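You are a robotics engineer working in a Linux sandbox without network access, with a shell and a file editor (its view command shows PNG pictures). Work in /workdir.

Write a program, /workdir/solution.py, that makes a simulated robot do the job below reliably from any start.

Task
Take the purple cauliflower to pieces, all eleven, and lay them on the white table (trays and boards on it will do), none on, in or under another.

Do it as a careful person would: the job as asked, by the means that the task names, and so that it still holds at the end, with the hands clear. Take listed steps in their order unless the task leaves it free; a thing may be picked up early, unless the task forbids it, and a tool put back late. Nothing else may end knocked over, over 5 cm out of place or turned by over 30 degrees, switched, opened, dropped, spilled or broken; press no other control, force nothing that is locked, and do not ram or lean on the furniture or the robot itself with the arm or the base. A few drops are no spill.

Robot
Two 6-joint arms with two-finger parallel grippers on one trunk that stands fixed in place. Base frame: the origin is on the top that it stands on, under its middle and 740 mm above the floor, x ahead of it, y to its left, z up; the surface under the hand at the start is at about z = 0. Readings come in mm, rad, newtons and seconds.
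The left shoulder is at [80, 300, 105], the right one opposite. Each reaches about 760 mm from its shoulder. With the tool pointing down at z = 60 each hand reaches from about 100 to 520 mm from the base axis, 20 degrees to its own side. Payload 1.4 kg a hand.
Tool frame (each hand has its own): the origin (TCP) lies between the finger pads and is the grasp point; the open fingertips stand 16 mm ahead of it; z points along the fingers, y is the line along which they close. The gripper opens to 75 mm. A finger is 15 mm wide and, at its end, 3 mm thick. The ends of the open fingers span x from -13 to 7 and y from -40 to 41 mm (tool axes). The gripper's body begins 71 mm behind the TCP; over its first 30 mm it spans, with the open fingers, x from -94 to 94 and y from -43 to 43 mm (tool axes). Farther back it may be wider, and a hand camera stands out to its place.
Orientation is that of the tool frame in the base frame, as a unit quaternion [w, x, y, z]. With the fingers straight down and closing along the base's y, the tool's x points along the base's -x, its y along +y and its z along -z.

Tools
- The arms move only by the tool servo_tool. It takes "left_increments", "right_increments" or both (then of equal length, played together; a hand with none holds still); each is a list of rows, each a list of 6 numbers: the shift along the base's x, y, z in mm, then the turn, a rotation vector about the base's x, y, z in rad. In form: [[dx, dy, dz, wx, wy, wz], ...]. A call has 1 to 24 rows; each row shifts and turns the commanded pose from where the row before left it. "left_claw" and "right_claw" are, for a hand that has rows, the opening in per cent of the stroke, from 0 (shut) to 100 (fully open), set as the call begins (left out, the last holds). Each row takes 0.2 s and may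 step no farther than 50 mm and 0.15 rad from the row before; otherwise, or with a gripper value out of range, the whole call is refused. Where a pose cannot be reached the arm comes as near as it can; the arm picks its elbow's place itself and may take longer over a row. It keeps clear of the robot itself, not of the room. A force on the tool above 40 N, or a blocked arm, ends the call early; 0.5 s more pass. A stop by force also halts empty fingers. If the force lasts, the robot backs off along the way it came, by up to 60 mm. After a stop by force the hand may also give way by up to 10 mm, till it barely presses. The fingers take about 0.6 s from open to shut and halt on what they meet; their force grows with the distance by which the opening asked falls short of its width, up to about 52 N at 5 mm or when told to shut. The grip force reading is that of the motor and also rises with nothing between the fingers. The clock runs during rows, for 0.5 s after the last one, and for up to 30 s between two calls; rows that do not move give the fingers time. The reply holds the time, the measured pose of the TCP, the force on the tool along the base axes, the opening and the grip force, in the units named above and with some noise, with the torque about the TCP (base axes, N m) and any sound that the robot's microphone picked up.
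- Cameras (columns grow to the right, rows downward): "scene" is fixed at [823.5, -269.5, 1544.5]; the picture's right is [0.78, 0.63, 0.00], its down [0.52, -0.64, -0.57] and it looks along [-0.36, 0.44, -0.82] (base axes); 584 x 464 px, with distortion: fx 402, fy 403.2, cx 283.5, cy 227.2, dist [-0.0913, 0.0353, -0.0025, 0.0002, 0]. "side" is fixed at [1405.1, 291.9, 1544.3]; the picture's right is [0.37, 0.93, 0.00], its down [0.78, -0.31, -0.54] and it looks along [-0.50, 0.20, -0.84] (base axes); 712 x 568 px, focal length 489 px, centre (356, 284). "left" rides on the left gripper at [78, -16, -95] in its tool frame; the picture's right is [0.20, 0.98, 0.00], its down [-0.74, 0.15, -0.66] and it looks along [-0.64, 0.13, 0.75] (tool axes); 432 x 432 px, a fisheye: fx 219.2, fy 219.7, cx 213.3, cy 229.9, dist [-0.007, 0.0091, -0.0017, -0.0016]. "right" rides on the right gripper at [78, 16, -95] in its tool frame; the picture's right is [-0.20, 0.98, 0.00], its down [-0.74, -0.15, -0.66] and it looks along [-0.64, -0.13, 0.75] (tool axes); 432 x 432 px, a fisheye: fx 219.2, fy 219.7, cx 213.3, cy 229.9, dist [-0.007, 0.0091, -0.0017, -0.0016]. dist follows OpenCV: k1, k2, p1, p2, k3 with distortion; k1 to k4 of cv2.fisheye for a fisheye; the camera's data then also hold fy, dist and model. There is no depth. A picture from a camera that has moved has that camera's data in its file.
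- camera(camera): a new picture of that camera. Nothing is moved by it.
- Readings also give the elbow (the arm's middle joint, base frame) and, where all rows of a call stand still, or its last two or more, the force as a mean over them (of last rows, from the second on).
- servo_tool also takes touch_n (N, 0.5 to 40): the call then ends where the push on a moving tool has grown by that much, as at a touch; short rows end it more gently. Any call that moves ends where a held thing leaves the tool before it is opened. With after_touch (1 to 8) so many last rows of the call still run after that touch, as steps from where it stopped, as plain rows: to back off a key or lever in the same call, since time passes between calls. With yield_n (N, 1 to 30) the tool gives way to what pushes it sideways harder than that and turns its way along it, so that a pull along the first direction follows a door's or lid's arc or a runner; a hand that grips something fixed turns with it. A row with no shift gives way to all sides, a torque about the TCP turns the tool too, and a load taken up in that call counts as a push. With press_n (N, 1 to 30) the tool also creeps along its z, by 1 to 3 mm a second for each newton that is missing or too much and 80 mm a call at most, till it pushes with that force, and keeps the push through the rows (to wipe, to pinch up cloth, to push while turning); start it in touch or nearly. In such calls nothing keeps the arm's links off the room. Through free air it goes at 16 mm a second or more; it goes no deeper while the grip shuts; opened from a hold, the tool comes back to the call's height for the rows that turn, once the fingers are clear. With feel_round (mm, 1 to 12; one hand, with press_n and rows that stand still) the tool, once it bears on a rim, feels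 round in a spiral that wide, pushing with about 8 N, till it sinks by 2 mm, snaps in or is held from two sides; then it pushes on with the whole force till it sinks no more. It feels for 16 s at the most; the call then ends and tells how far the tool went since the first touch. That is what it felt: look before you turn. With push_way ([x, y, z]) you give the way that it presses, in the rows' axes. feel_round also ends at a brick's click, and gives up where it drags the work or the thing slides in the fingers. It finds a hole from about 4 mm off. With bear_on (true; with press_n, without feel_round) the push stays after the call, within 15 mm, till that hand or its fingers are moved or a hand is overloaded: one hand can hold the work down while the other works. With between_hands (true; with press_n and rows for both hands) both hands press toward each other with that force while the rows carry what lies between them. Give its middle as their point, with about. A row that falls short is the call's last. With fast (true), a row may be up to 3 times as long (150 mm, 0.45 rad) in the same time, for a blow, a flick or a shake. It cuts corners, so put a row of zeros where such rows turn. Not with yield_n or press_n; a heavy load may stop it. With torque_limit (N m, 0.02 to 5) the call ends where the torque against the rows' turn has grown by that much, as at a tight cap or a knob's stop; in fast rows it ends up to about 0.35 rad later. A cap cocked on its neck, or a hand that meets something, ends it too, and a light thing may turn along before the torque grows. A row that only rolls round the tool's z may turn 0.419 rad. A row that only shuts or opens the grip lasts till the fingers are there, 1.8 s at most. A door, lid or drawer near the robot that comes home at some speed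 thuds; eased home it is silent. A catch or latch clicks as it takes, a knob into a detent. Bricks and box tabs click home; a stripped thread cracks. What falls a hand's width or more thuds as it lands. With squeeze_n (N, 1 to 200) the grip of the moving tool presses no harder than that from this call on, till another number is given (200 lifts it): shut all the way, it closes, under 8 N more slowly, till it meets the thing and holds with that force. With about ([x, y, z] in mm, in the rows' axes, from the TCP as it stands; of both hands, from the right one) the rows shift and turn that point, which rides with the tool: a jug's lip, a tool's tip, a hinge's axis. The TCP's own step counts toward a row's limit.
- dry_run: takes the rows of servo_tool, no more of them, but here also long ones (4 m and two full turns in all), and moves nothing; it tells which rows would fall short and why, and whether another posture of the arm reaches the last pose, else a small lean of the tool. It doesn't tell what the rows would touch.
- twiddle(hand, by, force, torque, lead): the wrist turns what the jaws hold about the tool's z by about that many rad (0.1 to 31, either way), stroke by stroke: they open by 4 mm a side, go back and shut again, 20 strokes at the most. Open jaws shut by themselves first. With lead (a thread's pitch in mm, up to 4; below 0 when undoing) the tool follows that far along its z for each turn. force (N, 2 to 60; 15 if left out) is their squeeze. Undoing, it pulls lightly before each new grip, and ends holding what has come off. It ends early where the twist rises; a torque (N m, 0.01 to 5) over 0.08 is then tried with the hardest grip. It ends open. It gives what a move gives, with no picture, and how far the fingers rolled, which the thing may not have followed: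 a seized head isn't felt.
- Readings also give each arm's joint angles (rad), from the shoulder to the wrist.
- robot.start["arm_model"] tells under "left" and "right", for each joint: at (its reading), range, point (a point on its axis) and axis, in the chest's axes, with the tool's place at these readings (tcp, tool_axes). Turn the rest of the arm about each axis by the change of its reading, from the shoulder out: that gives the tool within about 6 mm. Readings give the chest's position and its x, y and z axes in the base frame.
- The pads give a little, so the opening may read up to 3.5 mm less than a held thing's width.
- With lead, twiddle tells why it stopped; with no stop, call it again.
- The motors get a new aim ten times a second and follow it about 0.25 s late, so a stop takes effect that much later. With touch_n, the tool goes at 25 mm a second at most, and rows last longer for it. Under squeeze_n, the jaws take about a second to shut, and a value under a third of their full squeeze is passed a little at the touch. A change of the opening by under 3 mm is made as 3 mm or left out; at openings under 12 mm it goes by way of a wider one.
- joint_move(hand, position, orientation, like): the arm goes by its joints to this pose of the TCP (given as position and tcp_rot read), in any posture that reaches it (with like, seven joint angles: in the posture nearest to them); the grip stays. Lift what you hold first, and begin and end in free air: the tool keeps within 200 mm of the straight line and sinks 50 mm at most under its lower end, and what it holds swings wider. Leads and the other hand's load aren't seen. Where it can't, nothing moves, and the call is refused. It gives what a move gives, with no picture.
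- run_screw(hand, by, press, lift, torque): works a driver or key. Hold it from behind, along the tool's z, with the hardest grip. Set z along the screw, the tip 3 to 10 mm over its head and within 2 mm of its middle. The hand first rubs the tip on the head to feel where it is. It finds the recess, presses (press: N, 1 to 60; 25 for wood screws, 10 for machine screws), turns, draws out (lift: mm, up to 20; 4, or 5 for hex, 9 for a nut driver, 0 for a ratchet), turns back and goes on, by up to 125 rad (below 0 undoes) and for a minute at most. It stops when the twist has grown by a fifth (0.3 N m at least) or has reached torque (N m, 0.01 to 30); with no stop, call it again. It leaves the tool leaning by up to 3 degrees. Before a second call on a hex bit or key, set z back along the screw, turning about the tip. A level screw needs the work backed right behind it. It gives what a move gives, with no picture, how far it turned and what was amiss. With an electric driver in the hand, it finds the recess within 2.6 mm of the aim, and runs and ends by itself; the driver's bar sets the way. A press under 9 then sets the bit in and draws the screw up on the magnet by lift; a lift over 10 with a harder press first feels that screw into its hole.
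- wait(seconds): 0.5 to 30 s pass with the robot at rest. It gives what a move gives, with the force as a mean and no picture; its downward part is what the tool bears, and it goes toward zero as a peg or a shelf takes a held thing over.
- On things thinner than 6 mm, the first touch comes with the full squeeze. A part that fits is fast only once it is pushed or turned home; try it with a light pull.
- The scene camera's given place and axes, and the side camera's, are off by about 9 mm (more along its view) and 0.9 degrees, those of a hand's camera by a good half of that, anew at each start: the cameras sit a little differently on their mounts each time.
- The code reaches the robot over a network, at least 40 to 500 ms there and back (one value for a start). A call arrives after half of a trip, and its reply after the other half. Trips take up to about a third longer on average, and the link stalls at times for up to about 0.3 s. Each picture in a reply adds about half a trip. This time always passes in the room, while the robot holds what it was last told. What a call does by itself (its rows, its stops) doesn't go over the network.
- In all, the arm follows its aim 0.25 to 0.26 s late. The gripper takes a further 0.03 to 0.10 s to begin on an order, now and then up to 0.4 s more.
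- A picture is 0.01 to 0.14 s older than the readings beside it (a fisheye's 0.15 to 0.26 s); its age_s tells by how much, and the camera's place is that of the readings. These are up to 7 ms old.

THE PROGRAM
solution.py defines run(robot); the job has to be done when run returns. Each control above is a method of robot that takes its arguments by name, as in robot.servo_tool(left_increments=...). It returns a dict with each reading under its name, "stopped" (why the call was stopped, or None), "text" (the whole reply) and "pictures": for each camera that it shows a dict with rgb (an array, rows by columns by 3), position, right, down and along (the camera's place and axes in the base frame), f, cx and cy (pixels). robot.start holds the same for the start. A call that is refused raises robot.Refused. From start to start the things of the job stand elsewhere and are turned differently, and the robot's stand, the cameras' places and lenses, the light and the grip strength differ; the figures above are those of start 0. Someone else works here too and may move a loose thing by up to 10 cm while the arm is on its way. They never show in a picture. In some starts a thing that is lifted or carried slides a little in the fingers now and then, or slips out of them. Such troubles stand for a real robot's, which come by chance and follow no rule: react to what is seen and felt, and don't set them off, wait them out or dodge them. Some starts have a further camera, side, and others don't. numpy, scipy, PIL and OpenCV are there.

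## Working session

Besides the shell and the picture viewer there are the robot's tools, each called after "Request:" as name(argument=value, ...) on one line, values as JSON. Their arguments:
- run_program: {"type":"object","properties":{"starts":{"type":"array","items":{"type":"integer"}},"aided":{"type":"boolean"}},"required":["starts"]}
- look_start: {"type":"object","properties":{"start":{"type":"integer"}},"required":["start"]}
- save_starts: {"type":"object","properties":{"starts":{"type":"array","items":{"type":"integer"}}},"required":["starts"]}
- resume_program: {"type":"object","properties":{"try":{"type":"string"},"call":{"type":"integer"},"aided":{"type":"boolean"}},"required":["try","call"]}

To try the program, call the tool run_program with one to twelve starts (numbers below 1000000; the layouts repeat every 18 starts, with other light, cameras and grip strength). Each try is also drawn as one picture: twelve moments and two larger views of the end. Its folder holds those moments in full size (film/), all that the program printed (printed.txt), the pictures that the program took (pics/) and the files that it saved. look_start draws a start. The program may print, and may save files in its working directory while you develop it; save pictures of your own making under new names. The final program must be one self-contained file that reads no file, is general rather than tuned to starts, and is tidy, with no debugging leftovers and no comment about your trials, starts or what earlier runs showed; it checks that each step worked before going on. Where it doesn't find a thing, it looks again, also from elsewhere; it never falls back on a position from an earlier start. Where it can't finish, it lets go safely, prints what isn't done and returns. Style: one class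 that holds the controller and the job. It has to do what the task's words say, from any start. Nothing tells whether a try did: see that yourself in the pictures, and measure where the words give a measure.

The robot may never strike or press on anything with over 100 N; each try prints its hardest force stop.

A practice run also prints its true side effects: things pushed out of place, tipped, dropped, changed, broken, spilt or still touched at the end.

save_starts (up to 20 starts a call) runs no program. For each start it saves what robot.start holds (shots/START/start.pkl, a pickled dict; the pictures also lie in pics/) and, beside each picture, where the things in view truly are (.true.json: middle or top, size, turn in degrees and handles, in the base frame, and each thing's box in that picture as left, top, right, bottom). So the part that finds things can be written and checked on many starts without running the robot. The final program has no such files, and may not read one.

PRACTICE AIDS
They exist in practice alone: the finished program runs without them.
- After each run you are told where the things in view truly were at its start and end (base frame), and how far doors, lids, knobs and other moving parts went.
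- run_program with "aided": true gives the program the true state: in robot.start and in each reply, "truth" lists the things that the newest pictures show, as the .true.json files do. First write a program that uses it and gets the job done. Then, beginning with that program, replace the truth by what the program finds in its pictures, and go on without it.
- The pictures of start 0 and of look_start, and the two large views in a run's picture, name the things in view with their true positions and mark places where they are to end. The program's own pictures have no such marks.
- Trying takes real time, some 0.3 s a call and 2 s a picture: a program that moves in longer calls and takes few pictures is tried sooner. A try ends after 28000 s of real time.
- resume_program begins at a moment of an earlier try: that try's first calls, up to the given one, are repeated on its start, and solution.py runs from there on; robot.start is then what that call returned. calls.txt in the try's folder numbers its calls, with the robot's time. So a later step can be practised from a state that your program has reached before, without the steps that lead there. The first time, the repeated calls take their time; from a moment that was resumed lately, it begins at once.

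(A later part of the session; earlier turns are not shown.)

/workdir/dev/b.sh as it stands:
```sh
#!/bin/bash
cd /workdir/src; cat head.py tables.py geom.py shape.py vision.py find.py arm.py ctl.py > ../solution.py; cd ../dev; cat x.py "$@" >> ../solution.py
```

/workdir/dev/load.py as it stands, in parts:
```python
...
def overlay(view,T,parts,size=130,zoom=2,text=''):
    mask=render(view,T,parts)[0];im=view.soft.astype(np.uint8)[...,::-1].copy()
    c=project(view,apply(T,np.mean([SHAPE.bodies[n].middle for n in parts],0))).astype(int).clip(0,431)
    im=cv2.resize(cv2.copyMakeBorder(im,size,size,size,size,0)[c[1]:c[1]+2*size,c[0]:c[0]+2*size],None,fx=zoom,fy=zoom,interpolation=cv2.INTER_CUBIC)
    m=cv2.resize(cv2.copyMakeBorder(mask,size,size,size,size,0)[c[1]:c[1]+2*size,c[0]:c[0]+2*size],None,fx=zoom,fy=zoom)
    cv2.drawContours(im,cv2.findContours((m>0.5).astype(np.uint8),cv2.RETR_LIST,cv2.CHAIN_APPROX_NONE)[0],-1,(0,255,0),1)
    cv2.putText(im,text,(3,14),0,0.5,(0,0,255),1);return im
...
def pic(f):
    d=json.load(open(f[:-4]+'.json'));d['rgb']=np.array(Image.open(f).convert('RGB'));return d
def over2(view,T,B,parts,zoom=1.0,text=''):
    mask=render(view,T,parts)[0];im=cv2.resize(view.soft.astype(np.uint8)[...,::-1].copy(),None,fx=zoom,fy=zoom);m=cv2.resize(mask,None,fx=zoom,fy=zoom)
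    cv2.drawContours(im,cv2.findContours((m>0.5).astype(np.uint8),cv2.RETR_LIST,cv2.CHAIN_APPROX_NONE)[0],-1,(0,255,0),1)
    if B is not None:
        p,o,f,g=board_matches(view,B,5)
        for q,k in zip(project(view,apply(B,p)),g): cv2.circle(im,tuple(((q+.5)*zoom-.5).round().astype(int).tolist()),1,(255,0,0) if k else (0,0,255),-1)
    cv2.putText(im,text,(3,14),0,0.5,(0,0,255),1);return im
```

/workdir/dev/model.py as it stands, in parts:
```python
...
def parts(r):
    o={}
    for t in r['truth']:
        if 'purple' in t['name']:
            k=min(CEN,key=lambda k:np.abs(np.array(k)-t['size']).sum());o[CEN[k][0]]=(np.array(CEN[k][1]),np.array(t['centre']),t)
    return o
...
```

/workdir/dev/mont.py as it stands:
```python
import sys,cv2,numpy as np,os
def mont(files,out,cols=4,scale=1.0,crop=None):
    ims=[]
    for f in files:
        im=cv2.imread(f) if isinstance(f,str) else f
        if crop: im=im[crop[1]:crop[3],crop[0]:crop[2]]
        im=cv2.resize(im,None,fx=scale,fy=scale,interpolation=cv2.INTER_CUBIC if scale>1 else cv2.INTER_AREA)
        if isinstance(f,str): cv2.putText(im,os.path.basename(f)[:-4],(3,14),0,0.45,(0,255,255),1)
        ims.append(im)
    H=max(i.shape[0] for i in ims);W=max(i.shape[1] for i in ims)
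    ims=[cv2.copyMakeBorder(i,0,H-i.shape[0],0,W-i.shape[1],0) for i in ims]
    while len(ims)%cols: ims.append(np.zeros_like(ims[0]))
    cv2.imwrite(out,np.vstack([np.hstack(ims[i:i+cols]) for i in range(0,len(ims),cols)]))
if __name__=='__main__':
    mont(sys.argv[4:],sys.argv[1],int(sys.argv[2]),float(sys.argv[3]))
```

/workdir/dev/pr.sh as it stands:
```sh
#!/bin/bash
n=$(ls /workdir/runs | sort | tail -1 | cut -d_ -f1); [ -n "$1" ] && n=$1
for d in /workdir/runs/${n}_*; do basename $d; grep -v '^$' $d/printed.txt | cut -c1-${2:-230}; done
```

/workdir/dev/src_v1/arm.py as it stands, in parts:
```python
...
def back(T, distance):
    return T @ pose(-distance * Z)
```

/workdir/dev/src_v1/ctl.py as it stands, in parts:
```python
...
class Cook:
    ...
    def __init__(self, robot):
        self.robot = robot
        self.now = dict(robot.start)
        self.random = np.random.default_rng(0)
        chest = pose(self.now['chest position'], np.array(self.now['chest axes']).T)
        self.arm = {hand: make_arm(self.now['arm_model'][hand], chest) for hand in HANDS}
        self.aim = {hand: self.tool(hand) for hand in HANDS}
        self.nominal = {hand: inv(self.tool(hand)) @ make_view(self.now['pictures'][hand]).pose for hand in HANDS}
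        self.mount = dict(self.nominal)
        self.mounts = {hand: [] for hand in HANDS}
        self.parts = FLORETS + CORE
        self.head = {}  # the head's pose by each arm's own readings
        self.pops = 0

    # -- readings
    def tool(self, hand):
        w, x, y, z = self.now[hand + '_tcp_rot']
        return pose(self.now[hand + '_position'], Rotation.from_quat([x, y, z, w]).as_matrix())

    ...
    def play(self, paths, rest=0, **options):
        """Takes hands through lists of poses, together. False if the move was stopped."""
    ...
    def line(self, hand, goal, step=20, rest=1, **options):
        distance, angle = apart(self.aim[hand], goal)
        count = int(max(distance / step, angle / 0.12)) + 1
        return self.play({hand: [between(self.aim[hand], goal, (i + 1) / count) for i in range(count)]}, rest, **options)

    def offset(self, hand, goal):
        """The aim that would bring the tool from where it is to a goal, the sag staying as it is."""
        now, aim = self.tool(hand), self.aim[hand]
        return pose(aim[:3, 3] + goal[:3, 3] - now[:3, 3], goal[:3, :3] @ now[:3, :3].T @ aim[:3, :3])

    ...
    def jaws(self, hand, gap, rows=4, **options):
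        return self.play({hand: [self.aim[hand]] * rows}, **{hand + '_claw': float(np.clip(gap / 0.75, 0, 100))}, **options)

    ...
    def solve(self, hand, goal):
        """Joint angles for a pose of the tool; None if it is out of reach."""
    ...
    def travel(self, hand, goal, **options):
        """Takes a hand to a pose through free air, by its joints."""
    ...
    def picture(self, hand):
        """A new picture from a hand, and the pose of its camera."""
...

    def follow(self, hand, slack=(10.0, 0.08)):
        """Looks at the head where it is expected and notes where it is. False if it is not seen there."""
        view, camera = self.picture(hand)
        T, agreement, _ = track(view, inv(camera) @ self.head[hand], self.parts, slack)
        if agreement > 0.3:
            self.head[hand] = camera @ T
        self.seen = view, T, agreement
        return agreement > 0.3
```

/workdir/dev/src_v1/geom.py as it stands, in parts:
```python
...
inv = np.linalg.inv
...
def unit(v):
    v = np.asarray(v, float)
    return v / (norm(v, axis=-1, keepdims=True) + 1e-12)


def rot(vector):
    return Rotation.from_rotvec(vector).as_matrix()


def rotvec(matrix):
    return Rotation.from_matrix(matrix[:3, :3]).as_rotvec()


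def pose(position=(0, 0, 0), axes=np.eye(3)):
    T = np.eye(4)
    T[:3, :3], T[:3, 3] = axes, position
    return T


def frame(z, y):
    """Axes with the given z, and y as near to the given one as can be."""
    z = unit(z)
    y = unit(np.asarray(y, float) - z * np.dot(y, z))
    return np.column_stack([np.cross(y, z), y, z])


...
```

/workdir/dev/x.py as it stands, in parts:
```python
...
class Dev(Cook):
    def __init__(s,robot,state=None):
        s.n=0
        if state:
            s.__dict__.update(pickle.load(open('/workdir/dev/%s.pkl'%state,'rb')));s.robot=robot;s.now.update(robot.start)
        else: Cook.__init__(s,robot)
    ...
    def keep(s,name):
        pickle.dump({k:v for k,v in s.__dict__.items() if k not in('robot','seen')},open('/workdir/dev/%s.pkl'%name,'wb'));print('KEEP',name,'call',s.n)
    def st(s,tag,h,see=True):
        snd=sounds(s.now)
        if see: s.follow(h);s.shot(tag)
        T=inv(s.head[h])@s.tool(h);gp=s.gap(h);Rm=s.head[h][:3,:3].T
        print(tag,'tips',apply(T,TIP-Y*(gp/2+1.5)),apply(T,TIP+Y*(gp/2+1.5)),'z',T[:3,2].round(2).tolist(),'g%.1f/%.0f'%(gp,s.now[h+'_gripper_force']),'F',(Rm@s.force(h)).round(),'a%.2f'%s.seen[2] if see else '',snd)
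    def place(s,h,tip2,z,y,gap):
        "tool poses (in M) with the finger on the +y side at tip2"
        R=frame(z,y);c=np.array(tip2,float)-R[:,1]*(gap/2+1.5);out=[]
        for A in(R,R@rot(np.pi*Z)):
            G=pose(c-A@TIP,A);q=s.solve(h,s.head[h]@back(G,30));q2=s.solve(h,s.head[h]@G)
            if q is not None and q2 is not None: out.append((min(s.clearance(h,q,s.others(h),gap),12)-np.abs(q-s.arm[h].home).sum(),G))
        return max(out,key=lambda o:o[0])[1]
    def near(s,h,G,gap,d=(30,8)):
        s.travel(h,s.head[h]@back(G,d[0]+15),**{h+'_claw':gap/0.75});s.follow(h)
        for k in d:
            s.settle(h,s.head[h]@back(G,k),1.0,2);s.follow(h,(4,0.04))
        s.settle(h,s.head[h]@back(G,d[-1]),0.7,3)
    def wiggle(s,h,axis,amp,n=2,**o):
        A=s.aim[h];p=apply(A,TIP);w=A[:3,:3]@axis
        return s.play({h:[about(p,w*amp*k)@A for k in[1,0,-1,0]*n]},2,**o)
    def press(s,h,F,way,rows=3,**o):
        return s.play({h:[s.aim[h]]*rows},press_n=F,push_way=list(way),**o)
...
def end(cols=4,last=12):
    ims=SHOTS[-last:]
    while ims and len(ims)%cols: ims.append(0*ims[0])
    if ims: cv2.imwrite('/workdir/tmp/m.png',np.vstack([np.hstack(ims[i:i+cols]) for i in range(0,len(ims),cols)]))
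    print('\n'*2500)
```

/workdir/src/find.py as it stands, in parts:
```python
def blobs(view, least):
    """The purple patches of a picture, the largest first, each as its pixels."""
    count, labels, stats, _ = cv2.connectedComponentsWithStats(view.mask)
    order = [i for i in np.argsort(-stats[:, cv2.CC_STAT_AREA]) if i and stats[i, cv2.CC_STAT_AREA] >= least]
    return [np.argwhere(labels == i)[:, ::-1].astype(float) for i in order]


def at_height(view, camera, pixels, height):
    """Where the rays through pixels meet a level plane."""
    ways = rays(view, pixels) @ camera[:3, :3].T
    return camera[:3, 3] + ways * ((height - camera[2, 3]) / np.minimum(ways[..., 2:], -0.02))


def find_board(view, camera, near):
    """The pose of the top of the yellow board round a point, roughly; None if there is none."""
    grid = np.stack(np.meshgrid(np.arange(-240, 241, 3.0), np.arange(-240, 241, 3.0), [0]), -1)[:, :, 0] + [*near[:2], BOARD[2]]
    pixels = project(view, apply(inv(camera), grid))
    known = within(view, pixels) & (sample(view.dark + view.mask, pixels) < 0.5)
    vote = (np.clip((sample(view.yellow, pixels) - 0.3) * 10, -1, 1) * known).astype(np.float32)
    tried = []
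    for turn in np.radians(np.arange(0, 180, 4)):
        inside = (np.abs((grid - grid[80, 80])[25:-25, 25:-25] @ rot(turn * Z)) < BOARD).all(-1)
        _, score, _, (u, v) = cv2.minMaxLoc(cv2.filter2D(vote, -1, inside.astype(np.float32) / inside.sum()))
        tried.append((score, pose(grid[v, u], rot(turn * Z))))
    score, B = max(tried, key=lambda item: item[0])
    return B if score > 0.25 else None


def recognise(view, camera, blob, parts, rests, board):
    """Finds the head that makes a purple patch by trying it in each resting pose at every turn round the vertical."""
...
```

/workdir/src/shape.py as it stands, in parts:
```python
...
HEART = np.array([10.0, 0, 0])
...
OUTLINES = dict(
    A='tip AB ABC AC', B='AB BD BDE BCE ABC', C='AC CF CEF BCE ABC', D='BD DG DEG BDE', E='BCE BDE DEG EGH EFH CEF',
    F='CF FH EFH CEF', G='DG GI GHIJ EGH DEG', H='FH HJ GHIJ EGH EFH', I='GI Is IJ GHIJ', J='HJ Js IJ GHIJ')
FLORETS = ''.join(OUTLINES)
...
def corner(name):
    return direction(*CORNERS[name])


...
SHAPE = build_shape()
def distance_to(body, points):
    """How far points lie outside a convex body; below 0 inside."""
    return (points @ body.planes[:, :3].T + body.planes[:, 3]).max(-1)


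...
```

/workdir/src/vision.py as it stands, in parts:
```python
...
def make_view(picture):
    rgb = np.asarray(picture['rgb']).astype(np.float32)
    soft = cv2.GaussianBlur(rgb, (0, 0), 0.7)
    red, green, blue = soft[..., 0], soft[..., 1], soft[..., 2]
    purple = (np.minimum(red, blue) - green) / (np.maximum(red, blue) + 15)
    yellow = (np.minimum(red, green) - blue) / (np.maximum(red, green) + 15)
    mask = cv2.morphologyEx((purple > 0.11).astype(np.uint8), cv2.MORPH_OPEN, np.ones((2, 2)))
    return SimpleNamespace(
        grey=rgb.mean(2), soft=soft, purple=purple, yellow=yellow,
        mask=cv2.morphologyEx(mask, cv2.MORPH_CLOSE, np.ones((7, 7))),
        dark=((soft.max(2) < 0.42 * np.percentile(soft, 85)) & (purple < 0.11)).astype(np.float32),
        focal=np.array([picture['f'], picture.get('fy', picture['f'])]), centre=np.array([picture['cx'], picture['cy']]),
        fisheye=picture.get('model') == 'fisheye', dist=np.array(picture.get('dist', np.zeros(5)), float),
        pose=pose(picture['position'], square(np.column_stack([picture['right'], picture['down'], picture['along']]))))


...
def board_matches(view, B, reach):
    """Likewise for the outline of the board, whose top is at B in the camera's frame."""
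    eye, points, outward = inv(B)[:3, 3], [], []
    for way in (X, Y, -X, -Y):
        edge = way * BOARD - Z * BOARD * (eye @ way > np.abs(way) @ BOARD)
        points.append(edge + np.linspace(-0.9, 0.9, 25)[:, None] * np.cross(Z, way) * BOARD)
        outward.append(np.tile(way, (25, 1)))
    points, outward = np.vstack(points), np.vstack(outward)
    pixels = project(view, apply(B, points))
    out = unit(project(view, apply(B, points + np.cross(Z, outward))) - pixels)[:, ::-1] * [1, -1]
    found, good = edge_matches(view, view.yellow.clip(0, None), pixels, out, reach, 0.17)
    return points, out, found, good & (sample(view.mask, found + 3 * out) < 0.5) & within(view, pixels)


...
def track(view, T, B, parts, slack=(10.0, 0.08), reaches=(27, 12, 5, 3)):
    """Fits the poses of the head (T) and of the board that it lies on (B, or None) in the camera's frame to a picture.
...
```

View /workdir/tmp/m.png

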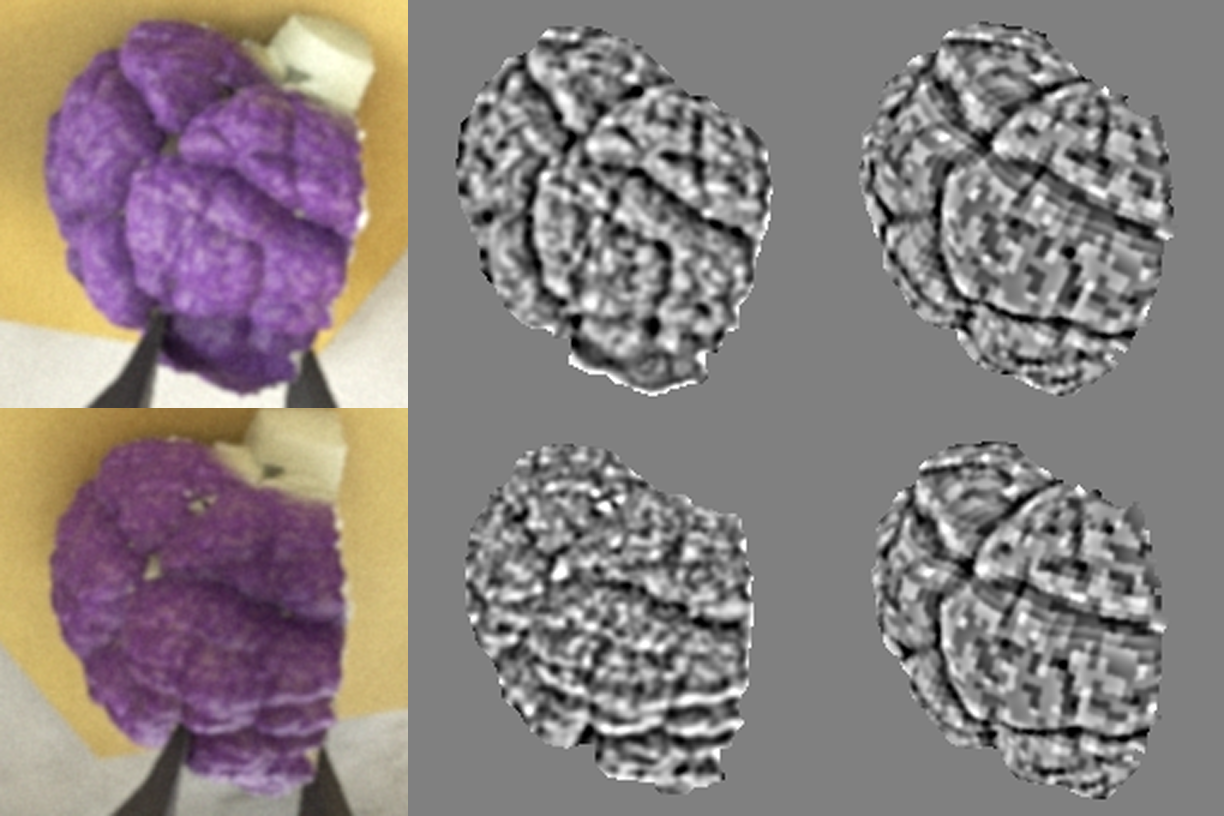

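```bash
cd /workdir; cat > tmp/a.py <<'E'
exec(open('/workdir/dev/load.py').read())
for f in ['runs/057_start0/pics/010_left.png','runs/057_start2/pics/006_left.png','runs/059_start0/pics/039_left.png']+sorted(glob.glob('runs/049*/pics/*[1-9]_left.png'))[::3][:8]:
    v=make_view(pic(f));y=v.yellow[v.grey>60];print(f[5:],np.histogram(y,np.arange(-0.2,0.71,0.05))[0]//300)
E
python3 tmp/a.py
```

```text
057_start0/pics/010_left.png [  0   0   0  26  97 218  53  23  20  11  40  23   0   0   0   0   0   0]
057_start2/pics/006_left.png [  1   3 221 155  19   7   5  11  22  32  24   0   0   0   0   0   0   0]
059_start0/pics/039_left.png [  2   1   7   7  49 171  50  14   9  50  71  16   0   0   0   0   0   0]
049_start5/pics/024_left.png [  1   5  14 134 116  43   6   4  53  36  29   7   0   0   0   0   0   0]
049_start9/pics/026_left.png [  1   8  30 150  84  38  12   8  14  85  42   1   0   0   0   0   0   0]
```

```bash
cd /workdir; python3 - <<'E'
s=open('/workdir/src/vision.py').read()
s=s.replace("""    soft = cv2.GaussianBlur(rgb, (0, 0), 0.7)
""","""    soft = cv2.GaussianBlur(rgb, (0, 0), 0.7)
    white = soft[(soft.min(2) > 0.75 * soft.max(2)) & (soft.min(2) > 0.6 * np.percentile(soft, 85))]
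    if len(white) > 1000:
        soft *= np.median(white.mean(1, keepdims=True) / white, 0)
""")
s=s.replace("yellow = (np.minimum(red, green) - blue) / (np.maximum(red, green) + 15)","yellow = ((red + green) / 2 - blue) / (red + 15) * (green > 0.62 * red)")
open('/workdir/src/vision.py','w').write(s)
E
python3 tmp/a.py; sed -i 's/pixels) - 0.3) \* 10/pixels) - 0.22) * 10/' src/find.py
cat > tmp/b.py <<'E'
exec(open('/workdir/dev/load.py').read())
ims=[]
for f in ['runs/057_start0/pics/010_left.png','runs/057_start2/pics/006_left.png']+sorted(glob.glob('runs/059_start0/pics/*left.png')):
    v=make_view(pic(f));t=time.time();b=blobs(v,150)[0]
    B0=find_board(v,v.pose,at_height(v,v.pose,b.mean(0),55))
    T,B,a=recognise(v,v.pose,b,FLORETS+'K',[pose([0,0,12])],B0);P=inv(T)@B
    print(f[-12:],'%.2f'%a,(v.pose@T)[:3,3],np.degrees(rotvec(v.pose@T)),P[:3,3],np.degrees(rotvec(P))[2].round(1)%180,'%.1f'%(time.time()-t))
    ims.append(over2(v,T,B,FLORETS+'K',0.9))
mont(ims[:2]+ims[-6:],'tmp/m.png',4)
E
python3 tmp/b.py
```

```text
057_start0/pics/010_left.png [  0   0  46 127 156  43  40   5   3  10  26  48   9   0   0   0   0   0]
057_start2/pics/006_left.png [  2   1   2 221 165  14   5   4   3  10  50  25   1   0   0   0   0   0]
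059_start0/pics/039_left.png [ 10  10  12  93 112  55  26   6   6  25  72  26  14   0   0   0   0   0]
049_start5/pics/024_left.png [  4   2  11 130 126  45  10   5   8  62  22  15  20   0   0   0   0   0]
049_start9/pics/026_left.png [  3   3  21 117 119  44  15  10   7  30  73  27   9   0   0   0   0   0]
010_left.png 0.82 [437.5 119.8   2.6] [-1.9 -0.6  3.2] [ 23.9 -35.6   0. ] 4.0 2.3
006_left.png 0.73 [173.1 -45.2   5.9] [  3.7   2.8 112.3] [ 25.5 -20.9   0. ] 49.5 1.5
012_left.png 0.81 [437.3 120.    2.6] [-1.8 -0.5  3.2] [ 23.9 -35.7  -0. ] 4.0 1.7
016_left.png 0.71 [444.8 126.4   6.7] [ 1.3 -0.3  5.3] [ 18.9 -36.   -0. ] 169.0 1.9
020_left.png 0.70 [444.9 126.3   6.4] [ 1.3 -0.4  5. ] [ -6.2 -45.   -0. ] 162.3 1.5
023_left.png 0.70 [445.2 125.    6.9] [ 1.3 -0.7  4.5] [ -7.3 -55.7   0. ] 167.9 1.7
028_left.png 0.69 [444.2 123.3   7.3] [ 1.2 -0.5  4.3] [-135.2   70.1   -0. ] 29.8 3.7
030_left.png 0.71 [444.4 123.6   7.2] [ 1.3 -0.4  4.2] [-14.9 -52.6   0. ] 164.2 1.6
032_left.png 0.71 [444.4 123.4   7.2] [ 1.3 -0.3  4.3] [ -1.8 -30.6  -0. ] 168.3 1.5
035_left.png 0.73 [443.4 122.6   8.9] [ 2.7 -0.2  6. ] [ 13.3 -68.4   0. ] 167.2 1.5
039_left.png 0.77 [467.6 100.1   8.3] [   1.2   -2.  -104.3] [58.1  0.5 -0. ] 66.4 1.5
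042_left.png 0.77 [464.5 101.9   7.8] [   0.3    0.3 -104.3] [ 62.1 -12.6   0. ] 63.8 1.5
```

View /workdir/tmp/m.png

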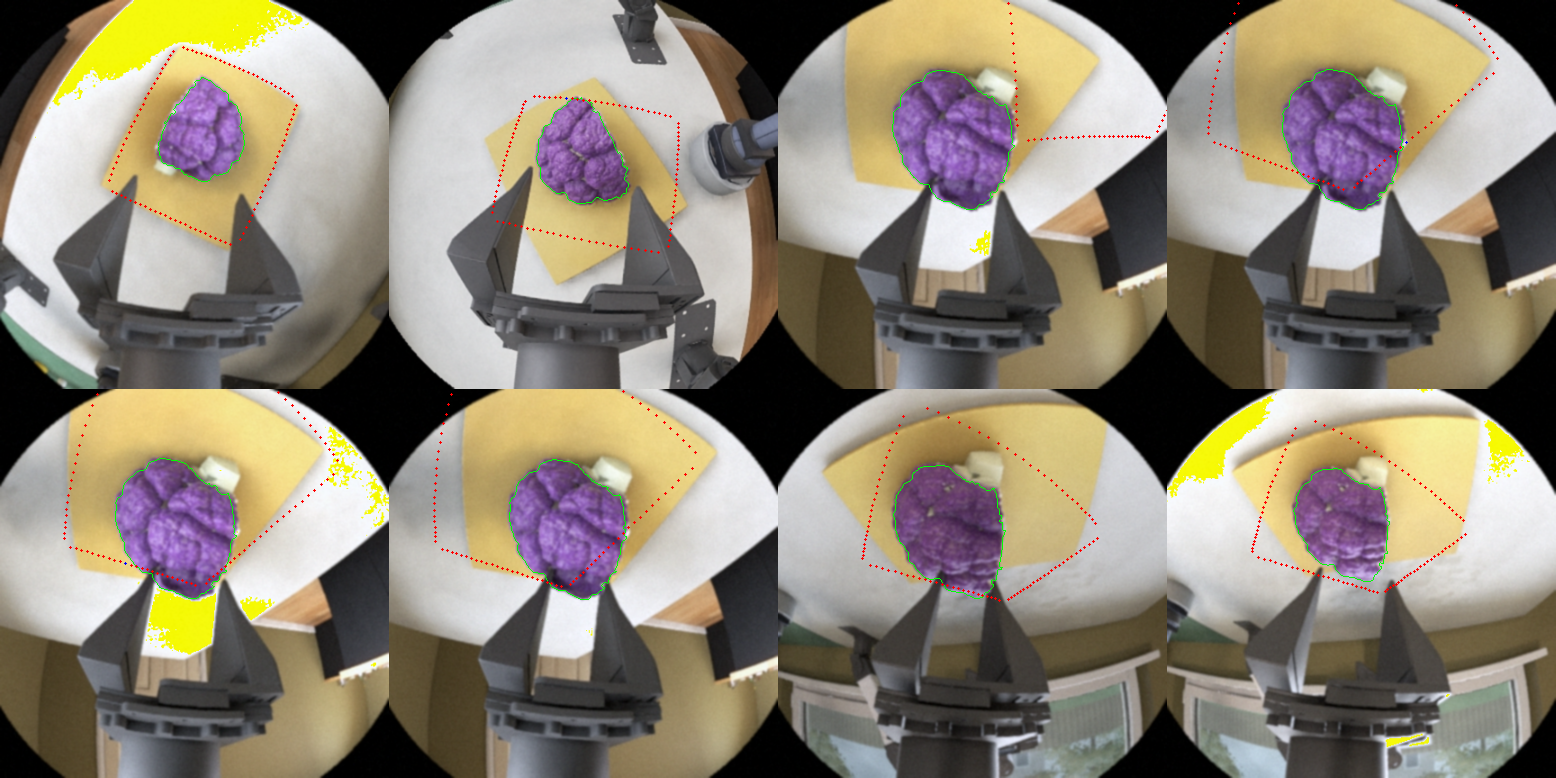

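```bash
cd /workdir; python3 - <<'E'
s=open('/workdir/src/vision.py').read()
s=s.replace("[:, ::-1] * [1, -1]","[:, ::-1] * [-1, 1]")
open('/workdir/src/vision.py','w').write(s)
E
sed -i 's/view.soft.astype(np.uint8)/view.soft.clip(0,255).astype(np.uint8)/' dev/load.py dev/x.py; python3 tmp/b.py
```

```text
010_left.png 0.68 [436.1 121.1   7.5] [-0.5 -0.6  3.2] [ 20.8 -36.5  -0. ] 0.5 4.5
006_left.png 0.69 [172.4 -44.9   9.8] [  3.6   4.4 111.9] [ 22.6 -38.    0. ] 0.9 3.7
012_left.png 0.67 [436.1 121.3   7.5] [-0.4 -0.5  3.4] [ 20.7 -36.9   0. ] 0.2 3.5
016_left.png 0.75 [444.2 126.4   7.8] [ 1.4 -0.5  5.6] [ 19.4 -38.1  -0. ] 179.4 1.5
020_left.png 0.72 [444.3 126.3   7.5] [ 1.5 -0.5  5.1] [ 19.4 -38.1   0. ] 179.7 1.4
023_left.png 0.72 [444.7 125.1   7.6] [ 1.5 -0.6  4.6] [ 19.6 -37.7  -0. ] 0.0 1.4
028_left.png 0.70 [443.8 123.4   8.2] [ 1.5 -0.7  4.5] [ 19.3 -37.5  -0. ] 179.9 1.4
030_left.png 0.74 [444.  123.9   8. ] [ 1.6 -0.7  4.7] [ 19.2 -37.9  -0. ] 179.9 1.4
032_left.png 0.73 [444.  123.6   8.1] [ 1.6 -0.7  4.7] [ 19.2 -37.8   0. ] 179.8 1.4
035_left.png 0.72 [444.  122.4   8.7] [ 2.4 -0.8  5.9] [ 18.8 -37.5   0. ] 178.8 1.9
039_left.png 0.72 [466.7 100.7   6.9] [   0.9    0.1 -104.2] [20.1 -5.1 -0. ] 108.8 1.3
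042_left.png 0.77 [464.6 102.2   8.1] [   0.5    0.5 -104.4] [20.3 -4.8  0. ] 109.0 1.4
```

```bash
cd /workdir; python3 - <<'E'
s=open('/workdir/src/ctl.py').read()
a=s.index('    def follow')
s=s[:a]+'''    def follow(self, hand, slack=(10.0, 0.08)):
        """Looks at the head where it is expected and notes where it is. False if it is not seen there."""
        view, camera = self.picture(hand)
        head, board = self.head[hand], self.board.get(hand)
        if board is not None:
            P = inv(head) @ board
            board = head @ pose(P[:3, 3] * [1, 1, 0], rot(np.arctan2(P[1, 0], P[0, 0]) * Z))
        T, B, score = track(view, inv(camera) @ head, None if board is None else inv(camera) @ board, self.parts, slack)
        if score < 0.6 and blobs(view, 150):
            fit = recognise(view, camera, blobs(view, 150)[0], self.parts, [head], board)
            T, B, score = max((T, B, score), fit, key=lambda item: item[2])
        if score > 0.45:
            self.head[hand] = camera @ T
            if B is not None:
                self.board[hand] = camera @ B
        self.seen = view, T, score
        return score > 0.45
'''
s=s.replace("        self.pops = 0\n","        self.board = {}  # and that of the board's top\n        self.pops = 0\n")
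open('/workdir/src/ctl.py','w').write(s)
import pickle,sys
exec(open('/workdir/dev/load.py').read())
d=pickle.load(open('/workdir/dev/c0.pkl','rb'));H=pose([464.6,102.2,8.1],rot(np.radians([.5,.5,-104.4])));d['head']['left']=H;d['board']={'left':H@pose([20.3,-4.8,0],rot(np.radians(109)*Z))};pickle.dump(d,open('/workdir/dev/c0.pkl','wb'))
for n in('w435','w184'):
    d=pickle.load(open('/workdir/dev/%s.pkl'%n,'rb'));d['board']={'left':d['head']['left']@pose([20.6,-37.4,0])};pickle.dump(d,open('/workdir/dev/%s.pkl'%n,'wb'))
E
sed -i "s/s.robot=robot;s.now.update(robot.start)/s.robot=robot;s.now.update({k:v for k,v in robot.start.items() if k!='pictures'})/" dev/x.py
cat > dev/f3.py <<'E'
def run(robot):
    g=Dev(robot,'c0');h='left';gap=48;g.follow(h)
    G=g.place(h,[26,-43,70],[-0.15,0.2,-0.96],[0.12,-1,0],gap)
    g.near(h,G,gap);g.st('near',h);g.keep('c0D')
    g.line(h,g.offset(h,g.head[h]@G),4);g.st('down',h)
    g.press(h,8,-Z);print(g.now['text'][-100:]);g.st('press',h)
    g.jaws(h,0,8,squeeze_n=7);g.st('shut',h)
    for k in range(6):
        g.wiggle(h,Y,0.14,2,press_n=12+2*k,push_way=[0,0,-1]);g.st('wig',h)
        if g.pops: break
    end(4,8)
E
dev/b.sh f3.py
```

```text
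(no output)
```

Request:
resume_program(try="059_start0", call=32)

```text
start 0: the program ran to its end; ended at 81 s after 25 calls; force stops 0; side effects: floret p4 is still touched; floret p5 is still touched; picture: runs/060_start0/film.png
truly, at the start (base frame, mm): white table top [468.0, -45.0, 0.0], turned 0.0 degrees; purple cauliflower middle [436.0, 103.0, 31.0], turned 4.0 degrees; purple floret middle [498.0, 108.0, 30.0], turned 4.0 degrees; purple floret middle [487.0, 105.0, 55.0], turned 4.0 degrees; purple floret middle [488.0, 82.0, 33.0], turned 4.0 degrees; purple floret middle [461.0, 104.0, 71.0], turned 4.0 degrees; purple floret middle [467.0, 81.0, 56.0], turned 4.0 degrees; purple floret middle [464.0, 65.0, 32.0], turned 4.0 degrees; purple floret middle [435.0, 95.0, 67.0], turned 4.0 degrees; purple floret middle [438.0, 69.0, 38.0], turned 4.0 degrees; purple floret middle [417.0, 98.0, 55.0], turned 4.0 degrees; purple floret middle [419.0, 80.0, 35.0], turned 4.0 degrees; yellow parts board middle [458.0, 87.0, 6.0], turned -176.0 degrees
truly, at the end (base frame, mm): white table top [468.0, -45.0, 0.0], turned 0.0 degrees; purple cauliflower middle [462.0, 114.0, 32.0], turned -104.0 degrees; purple floret middle [447.0, 54.0, 30.0], turned -104.0 degrees; purple floret middle [450.0, 65.0, 56.0], turned -104.0 degrees; purple floret middle [427.0, 71.0, 36.0], turned -104.0 degrees; purple floret middle [460.0, 88.0, 70.0], turned -103.0 degrees; purple floret middle [433.0, 92.0, 58.0], turned -104.0 degrees; purple floret middle [418.0, 100.0, 36.0], turned -104.0 degrees; purple floret middle [458.0, 117.0, 68.0], turned -104.0 degrees; purple floret middle [430.0, 123.0, 41.0], turned -104.0 degrees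; purple floret middle [465.0, 133.0, 55.0], turned -104.0 degrees; purple floret middle [445.0, 138.0, 37.0], turned -104.0 degrees; yellow parts board middle [459.0, 87.0, 6.0], turned -176.0 degrees
```

```bash
cd /workdir; dev/pr.sh
```

```text
060_start0
near tips [ 26.5 -44.2  77.2] [22.7  5.7 88.5] z [-0.15, 0.21, -0.97] g48.3/0 F [1. 3. 1.] a0.67 
KEEP c0D call 45
down tips [ 25.3 -42.9  72.1] [20.6  6.9 83.2] z [-0.15, 0.2, -0.97] g48.3/0 F [2. 2. 0.] a0.72 
2]
chest position: [0.1, 0.1, 105.1]
chest axes: [[1.0, 0.0, 0.0], [0.0, 1.0, 0.0], [0.0, 0.0, 1.0]]
press tips [ 25.8 -42.6  69.8] [21.3  7.1 81.4] z [-0.15, 0.21, -0.97] g48.3/0 F [2. 2. 2.] a0.73 
shut tips [ 24.8 -37.6  70.8] [21.4 -3.1 79.2] z [-0.15, 0.22, -0.96] g32.7/8 F [1. 1. 2.] a0.69 
wig tips [ 24.9 -37.   68.9] [22.  -2.2 79.6] z [-0.13, 0.28, -0.95] g33.6/8 F [ 0. -3.  7.] a0.70 
wig tips [ 25.4 -33.7  59. ] [22.7  1.1 71.3] z [-0.14, 0.32, -0.94] g34.0/9 F [-0. -4. 10.] a0.69 
wig tips [ 25.3 -27.3  56.2] [22.9  6.  70. ] z [-0.14, 0.37, -0.92] g33.1/6 F [ 1. -5. 14.] a0.71 heard: pop
```

View /workdir/tmp/m.png

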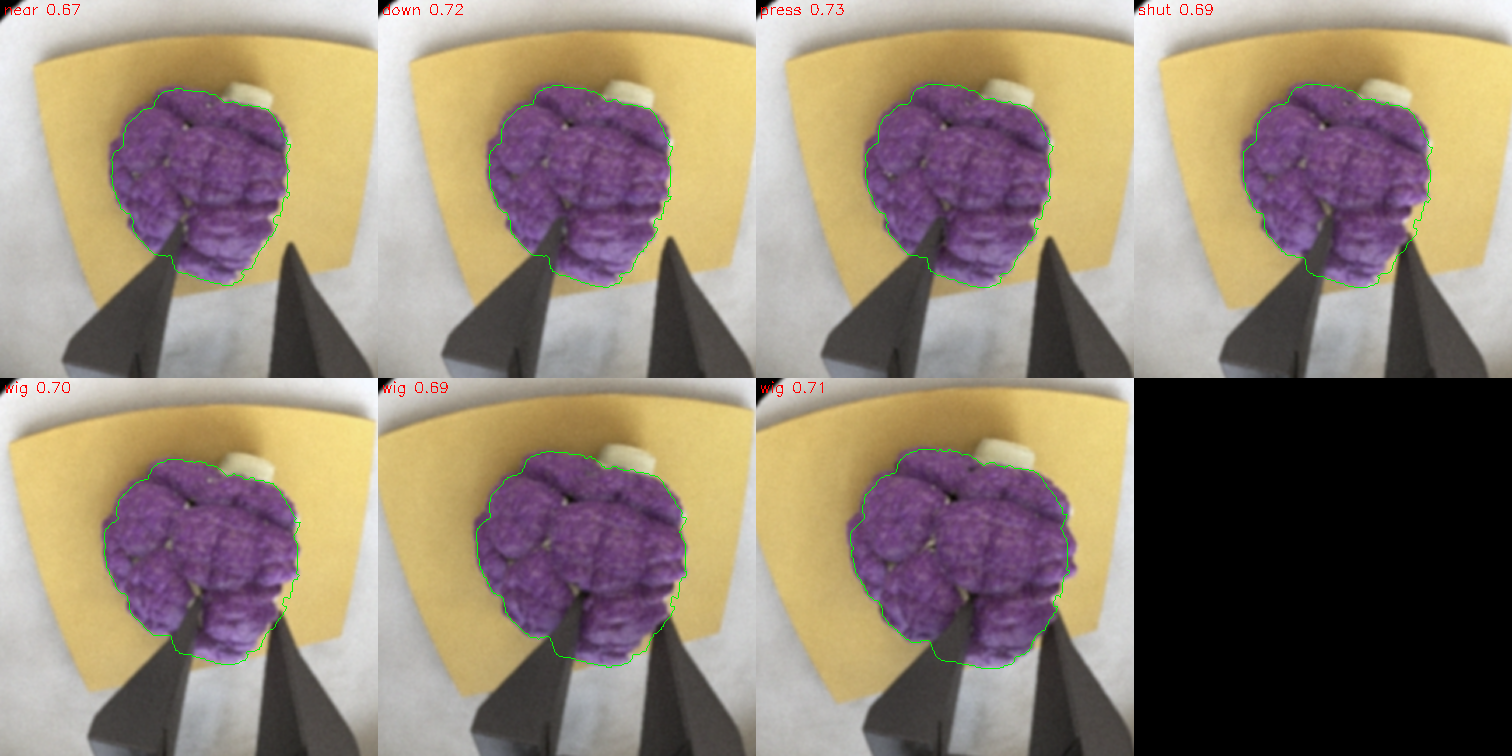

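```bash
cd /workdir; cat > dev/ws.py <<'E'
exec(open('/workdir/dev/load.py').read())
def wall(a,b):
    c=[k for k in OUTLINES[a].split() if k in OUTLINES[b].split()];n=unit(np.cross(corner(c[0]),corner(c[1])));n*=np.sign(n@(SHAPE.axis[b]-SHAPE.axis[a]));return n,corner(c[0]),corner(c[1])
def evaluate(a,parts,S,z,y):
    R=frame(z,y);y,z=R[:,1],R[:,2];B=SHAPE.bodies[a]
    d,w=np.meshgrid(np.arange(0,30,2.),np.arange(0,70,1.),indexing='ij');best=None;W=[]
    for x in(-4,0,4):
        P=S+x*R[:,0]-d[...,None]*z-w[...,None]*y;W.append(np.where(distance_to(B,P)<0,w,0).max(1))
    W=np.array(W);i,j=np.unravel_index(W.argmax(),W.shape);width=W.max()
    if width<12: return None
    p=S+(i-1)*4*R[:,0]-2*j*z-width*y;n=B.planes[(B.planes[:,:3]@p+B.planes[:,3]).argmax(),:3]
    up=max(0,-n@z) if j==0 else 0;side=abs(n@R[:,0]);lap=2*(W.max(0)>=width-2).nonzero()[0].max()
    f1=S-(width+1)*y+np.array([x*R[:,0]+k*z-t*y for x in(-5,5) for k in np.arange(-24,14,4) for t in(0,4)])
    f2=S+np.array([x*R[:,0]+k*z+t*y for x in(-5,5) for k in np.arange(-24,-5,3) for t in(0,2)])
    free=min([distance_to(SHAPE.bodies[k],f1).min() for k in parts if k!=a]+[f1[:,2].min()]);free2=min(distance_to(SHAPE.bodies[k],f2).min() for k in parts)
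    return dict(width=width,up=up,side=side,lap=lap,free=free,free2=free2)
def search(a,b,parts,top=2):
    n,c0,c1=wall(a,b);down=unit(-Z+n*n[2]);lat=np.cross(n,down);out=[];A,B=SHAPE.bodies[a],SHAPE.bodies[b]
    u,k=np.meshgrid(np.arange(-90,90,1.),np.arange(-95,40,1.),indexing='ij')
    for sw in np.radians(np.arange(-45,46,15)):
        d=np.cos(sw)*down+np.sin(sw)*lat;l=np.cross(n,d);P=HEART+u[...,None]*l+k[...,None]*d
        ins=(np.maximum(distance_to(A,P),distance_to(B,P))<1.5)&(P[...,2]>2)
        for i in range(6,len(u)-6,3):
            if min(ins[i-5].sum(),ins[i+5].sum())<8: continue
            j=ins[i-4:i+5].any(0).argmax();S=P[i,j];dep=ins[i].nonzero()[0].max()-j
            for t1 in(-20,-10,0,10,20):
                for t2 in(-20,-10,0,10,20):
                    Rr=rot(np.radians(t1)*l+np.radians(t2)*d);e=evaluate(a,parts,S,Rr@d,Rr@n)
                    if e and e['free']>0 and e['free2']>-1.5:
                        sc=-abs(t1)/20-abs(t2)/14-4*e['up']-3*max(0,e['side']-.3)+min(e['lap'],8)/6+min(dep,20)/8+4*(-d[2])-abs(ins[i-4].argmax()-ins[i+4].argmax())/8
                        out.append((sc,S,Rr@d,Rr@n,t1,t2,dep,e))
    print(a,'|',b,'in',parts,'slope %.0f'%np.degrees(np.arcsin(abs(n[2]))))
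    for o in sorted(out,key=lambda o:-o[0])[:top]: print('  %.1f'%o[0],o[1].round().tolist(),o[2].round(2).tolist(),o[3].round(2).tolist(),o[4:6],'dep',o[6],{k:round(float(v),1) for k,v in o[7].items()})
if __name__=='__main__':
    for t in sys.argv[1:]: search(t[0],t[1],t[3:]+'K',1)
E
time python3 dev/ws.py DE:ABCDEFGHIJ IG:ABCDEFGHIJ GD:ABCDEFGHJ DB:ABCDEFHJ GI:ABCEFGHIJ BE:ABCEFHJ BC:ABCEFHJ BA:ABCEFHJ EH:ACEFHJ EC:ACEFHJ EB:ABCEFHJ  JH:ACFHJ HF:ACFH FC:ACF CA:AC AC:ACFHJ CF:CFHJ
```

```text
D | E in ABCDEFGHIJK slope 31
  5.8 [26.0, -41.0, 70.0] [-0.26, 0.16, -0.95] [0.16, -0.97, -0.2] (-20, 0) dep 47 {'width': 42.0, 'up': 0.0, 'side': 0.2, 'lap': 6.0, 'free': 7.4, 'free2': 4.5}
I | G in ABCDEFGHIJK slope 22
  2.2 [-20.0, -21.0, 67.0] [0.55, 0.18, -0.82] [0.83, -0.17, 0.52] (-10, 0) dep 41 {'width': 12.0, 'up': 0.8, 'side': 0.0, 'lap': 0.0, 'free': 10.8, 'free2': 4.4}
G | D in ABCDEFGHJK slope 5
  4.8 [13.0, -33.0, 76.0] [0.34, 0.32, -0.88] [0.93, 0.01, 0.36] (-20, 10) dep 45 {'width': 35.0, 'up': 0.0, 'side': 0.1, 'lap': 2.0, 'free': 9.5, 'free2': 5.2}
D | B in ABCDEFHJK slope 29
  6.3 [48.0, -10.0, 69.0] [-0.15, 0.0, -0.99] [0.99, -0.03, -0.15] (-20, 0) dep 44 {'width': 44.0, 'up': 0.0, 'side': 0.0, 'lap': 8.0, 'free': 25.6, 'free2': 3.4}
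G | I in ABCEFGHIJK slope 22
  6.7 [-19.0, -5.0, 70.0] [0.21, -0.03, -0.98] [-0.97, 0.14, -0.21] (-10, 0) dep 40 {'width': 27.0, 'up': 0.0, 'side': 0.4, 'lap': 8.0, 'free': 20.5, 'free2': 4.2}
B | E in ABCEFHJK slope 1
  5.9 [40.0, -31.0, 54.0] [0.5, -0.5, -0.71] [-0.72, -0.7, -0.01] (0, 0) dep 21 {'width': 42.0, 'up': 0.0, 'side': 0.3, 'lap': 4.0, 'free': 5.4, 'free2': 3.9}
B | C in ABCEFHJK slope 47
  4.6 [57.0, -46.0, 44.0] [-0.02, 0.45, -0.89] [0.03, -0.89, -0.45] (-20, 0) dep 30 {'width': 50.0, 'up': 0.0, 'side': 0.0, 'lap': 2.0, 'free': 23.1, 'free2': 1.2}
B | A in ABCEFHJK slope 59
  4.8 [74.0, -7.0, 38.0] [-0.54, -0.34, -0.76] [0.74, 0.22, -0.63] (-20, 0) dep 36 {'width': 41.0, 'up': 0.0, 'side': 0.3, 'lap': 8.0, 'free': 6.8, 'free2': 3.8}
E | H in ACEFHJK slope 28
  4.9 [7.0, -60.0, 54.0] [-0.14, 0.46, -0.88] [-0.8, -0.58, -0.18] (-20, 0) dep 46 {'width': 43.0, 'up': 0.0, 'side': 0.2, 'lap': 2.0, 'free': 14.7, 'free2': 3.9}
E | C in ACEFHJK slope 45
  5.1 [49.0, -57.0, 40.0] [-0.33, 0.48, -0.82] [0.87, -0.19, -0.46] (-20, 0) dep 28 {'width': 47.0, 'up': 0.0, 'side': 0.1, 'lap': 8.0, 'free': 1.1, 'free2': 4.3}
E | B in ABCEFHJK slope 1
  6.0 [42.0, -34.0, 59.0] [0.5, -0.5, -0.71] [0.72, 0.7, 0.01] (0, 0) dep 23 {'width': 41.0, 'up': 0.0, 'side': 0.4, 'lap': 6.0, 'free': 0.8, 'free2': 3.9}
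J | H in ACFHJK slope 6
  3.7 [-10.0, -35.0, 37.0] [0.09, -0.77, -0.63] [0.93, -0.16, 0.33] (-20, 0) dep 37 {'width': 26.0, 'up': 0.2, 'side': 0.3, 'lap': 2.0, 'free': 8.3, 'free2': 6.5}
H | F in ACFHK slope 18
  6.6 [17.0, -49.0, 34.0] [-0.3, 0.03, -0.95] [0.95, -0.09, -0.31] (0, 0) dep 33 {'width': 35.0, 'up': 0.0, 'side': 0.3, 'lap': 6.0, 'free': 20.9, 'free2': 4.2}
F | C in ACFK slope 3
  5.8 [38.0, -53.0, 31.0] [-0.05, -0.02, -1.0] [0.89, 0.45, -0.05] (0, 0) dep 28 {'width': 28.0, 'up': 0.3, 'side': 0.5, 'lap': 8.0, 'free': 20.6, 'free2': 2.6}
C | A in ACK slope 5
  5.7 [69.0, -32.0, 32.0] [-0.26, 0.48, -0.84] [0.64, 0.74, 0.22] (-20, 0) dep 34 {'width': 42.0, 'up': 0.0, 'side': 0.4, 'lap': 8.0, 'free': 8.9, 'free2': 5.5}
A | C in ACFHJK slope 5
  6.5 [50.0, -21.0, 24.0] [-0.04, -0.07, -1.0] [-0.51, -0.86, 0.08] (0, 0) dep 21 {'width': 27.0, 'up': 0.1, 'side': 0.5, 'lap': 10.0, 'free': 9.4, 'free2': 3.8}
C | F in CFHJK slope 3
  6.4 [34.0, -45.0, 27.0] [-0.05, -0.02, -1.0] [-0.89, -0.45, 0.05] (0, 0) dep 24 {'width': 36.0, 'up': 0.0, 'side': 0.5, 'lap': 6.0, 'free': 12.7, 'free2': 4.1}
real	0m36.421s
user	0m35.964s
sys	0m0.295s
```

```bash
cd /workdir; cat >> dev/x.py <<'E'
def wedge(g,h,name,S,z,y,width,n=6,F0=12,sq=7,amp=0.14):
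    gap=min(75,width+8);R=frame(z,y);G=g.place(h,np.array(S)+1.5*R[:,1],z,y,gap);p0=g.pops
    g.near(h,G,gap);g.line(h,g.offset(h,g.head[h]@G),4);g.press(h,8,-Z,5);g.st(name+' press',h)
    g.jaws(h,0,8,squeeze_n=sq);g.st('shut',h)
    for k in range(n):
        g.wiggle(h,Y,amp,2,press_n=F0+2*k,push_way=[0,0,-1]);g.st('wig',h)
        if g.pops>p0: return True
        if g.gap(h)<8: break
    return False
def away(g,h,name,slot):
    g.jaws(h,0,4,squeeze_n=12);H=g.head[h];T=g.tool(h);u=H[:3,:3]@SHAPE.axis[name]
    g.parts=g.parts.replace(name,'');A=pose(T[:3,3],g.aim[h][:3,:3]);A=pose(u*12+4*Z)@A;g.play({h:[pose(-u*6)@A,A,pose(unit(u+Z)*30)@A]},2);g.st('out',h)
    T=g.tool(h);z=unit(unit((np.array([*slot,0])-g.arm[h].points[0])*[1,1,0])*0.3-Z)
    for a in(0,1,-1,2,-2):
        G=pose([*slot,48],frame(z,rot(a*.7*Z)@T[:3,1]))
        if g.solve(h,back(G,60)) is not None: break
    g.travel(h,back(G,60));g.line(h,G);print('lay gap',g.gap(h));g.jaws(h,75,4);g.line(h,back(G,60))
E
cat > dev/f3.py <<'E'
def run(robot):
    g=Dev(robot,'c0D');h='left'
    g.line(h,back(g.aim[h],20))
    if wedge(g,h,'D',[26,-41.5,70],[-0.15,0.2,-0.96],[0.12,-1,0],41):
        away(g,h,'D',(400,280));g.keep('c0_noD')
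        if wedge(g,h,'B',[57,-46,44],[-0.02,0.45,-0.89],[0.03,-0.89,-0.45],50,8):
            away(g,h,'B',(300,280));g.keep('c0_noDB')
    end(4,8)
E
dev/b.sh f3.py
```

```text
(no output)
```

Request:
resume_program(try="060_start0", call=45)

```text
start 0: the program crashed; ended at 110 s after 32 calls; force stops 1, the hardest at 40 N; side effects: floret p4 is still touched; floret p5 is still touched; picture: runs/061_start0/film.png
truly, at the start (base frame, mm): white table top [468.0, -45.0, 0.0], turned 0.0 degrees; purple cauliflower middle [436.0, 103.0, 31.0], turned 4.0 degrees; purple floret middle [498.0, 108.0, 30.0], turned 4.0 degrees; purple floret middle [487.0, 105.0, 55.0], turned 4.0 degrees; purple floret middle [488.0, 82.0, 33.0], turned 4.0 degrees; purple floret middle [461.0, 104.0, 71.0], turned 4.0 degrees; purple floret middle [467.0, 81.0, 56.0], turned 4.0 degrees; purple floret middle [464.0, 65.0, 32.0], turned 4.0 degrees; purple floret middle [435.0, 95.0, 67.0], turned 4.0 degrees; purple floret middle [438.0, 69.0, 38.0], turned 4.0 degrees; purple floret middle [417.0, 98.0, 55.0], turned 4.0 degrees; purple floret middle [419.0, 80.0, 35.0], turned 4.0 degrees; yellow parts board middle [458.0, 87.0, 6.0], turned -176.0 degrees
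truly, at the end (base frame, mm): white table top [468.0, -45.0, 0.0], turned 0.0 degrees; purple cauliflower middle [450.0, 288.0, 20.0], turned -100.0 degrees; purple floret middle [440.0, 227.0, 18.0], turned -100.0 degrees; purple floret middle [440.0, 238.0, 43.0], turned -100.0 degrees; purple floret middle [418.0, 243.0, 21.0], turned -100.0 degrees; purple floret middle [451.0, 262.0, 58.0], turned -103.0 degrees; purple floret middle [421.0, 264.0, 44.0], turned -100.0 degrees; purple floret middle [407.0, 271.0, 20.0], turned -100.0 degrees; purple floret middle [443.0, 292.0, 55.0], turned -100.0 degrees; purple floret middle [417.0, 295.0, 26.0], turned -100.0 degrees; purple floret middle [450.0, 308.0, 43.0], turned -100.0 degrees; purple floret middle [432.0, 311.0, 23.0], turned -100.0 degrees; yellow parts board middle [459.0, 87.0, 6.0], turned -176.0 degrees
D press tips [ 26.6 -42.9  69.2] [21.3  6.7 81.6] z [-0.14, 0.23, -0.96] g48.3/0 F [2. 2. 4.] a0.71 
shut tips [ 25.2 -39.3  70. ] [21.9 -3.1 78.9] z [-0.14, 0.22, -0.96] g34.5/8 F [1. 0. 4.] a0.61 
wig tips [ 25.8 -37.2  66.5] [23.4 -0.9 78. ] z [-0.13, 0.29, -0.95] g35.2/6 F [-0. -3.  7.] a0.68 
wig tips [ 24.7 -36.6  63.8] [24.3 -0.6 76.6] z [-0.11, 0.33, -0.94] g35.2/6 F [-1. -5. 12.] a0.68 
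wig tips [ 24.8 -35.6  62.1] [23.4  0.1 75.5] z [-0.13, 0.34, -0.93] g35.2/5 F [-0. -6. 15.] a0.69 
wig tips [ 25.2 -34.3  60.7] [23.4  1.  74.8] z [-0.13, 0.36, -0.92] g35.0/5 F [-0. -6. 17.] a0.67 
wig tips [ 25.1 -34.   59.9] [23.4  1.1 74.4] z [-0.14, 0.37, -0.92] g35.0/4 F [-0. -7. 19.] a0.70 
wig tips [ 25.7 -27.9  52.4] [23.8  5.5 68.2] z [-0.13, 0.42, -0.9] g34.0/3 F [-1. -5. 19.] a0.71 heard: pop
out tips [ 24.9 -28.8  52.7] [23.   3.1 67.4] z [-0.14, 0.41, -0.9] g32.2/10 F [-2. -3. 12.] a0.61 
STOP stopped in row 18 (left hand): the force on the tool passed its limit at 40 N (the reading
Traceback (most recent call last):
  File "solution.py", line 881, in run
    away(g,h,'D',(400,280));g.keep('c0_noD')
    ~~~~^^^^^^^^^^^^^^^^^^^
  File "solution.py", line 876, in away
    g.travel(h,back(G,60));g.line(h,G);print('lay gap',g.gap(h));g.jaws(h,75,4);g.line(h,back(G,60))
    ~~~~~~~~^^^^^^^^^^^^^^
  File "solution.py", line 736, in travel
    raise Trouble('the arm was stopped on its way')
<run_path>.Trouble: the arm was stopped on its way
```

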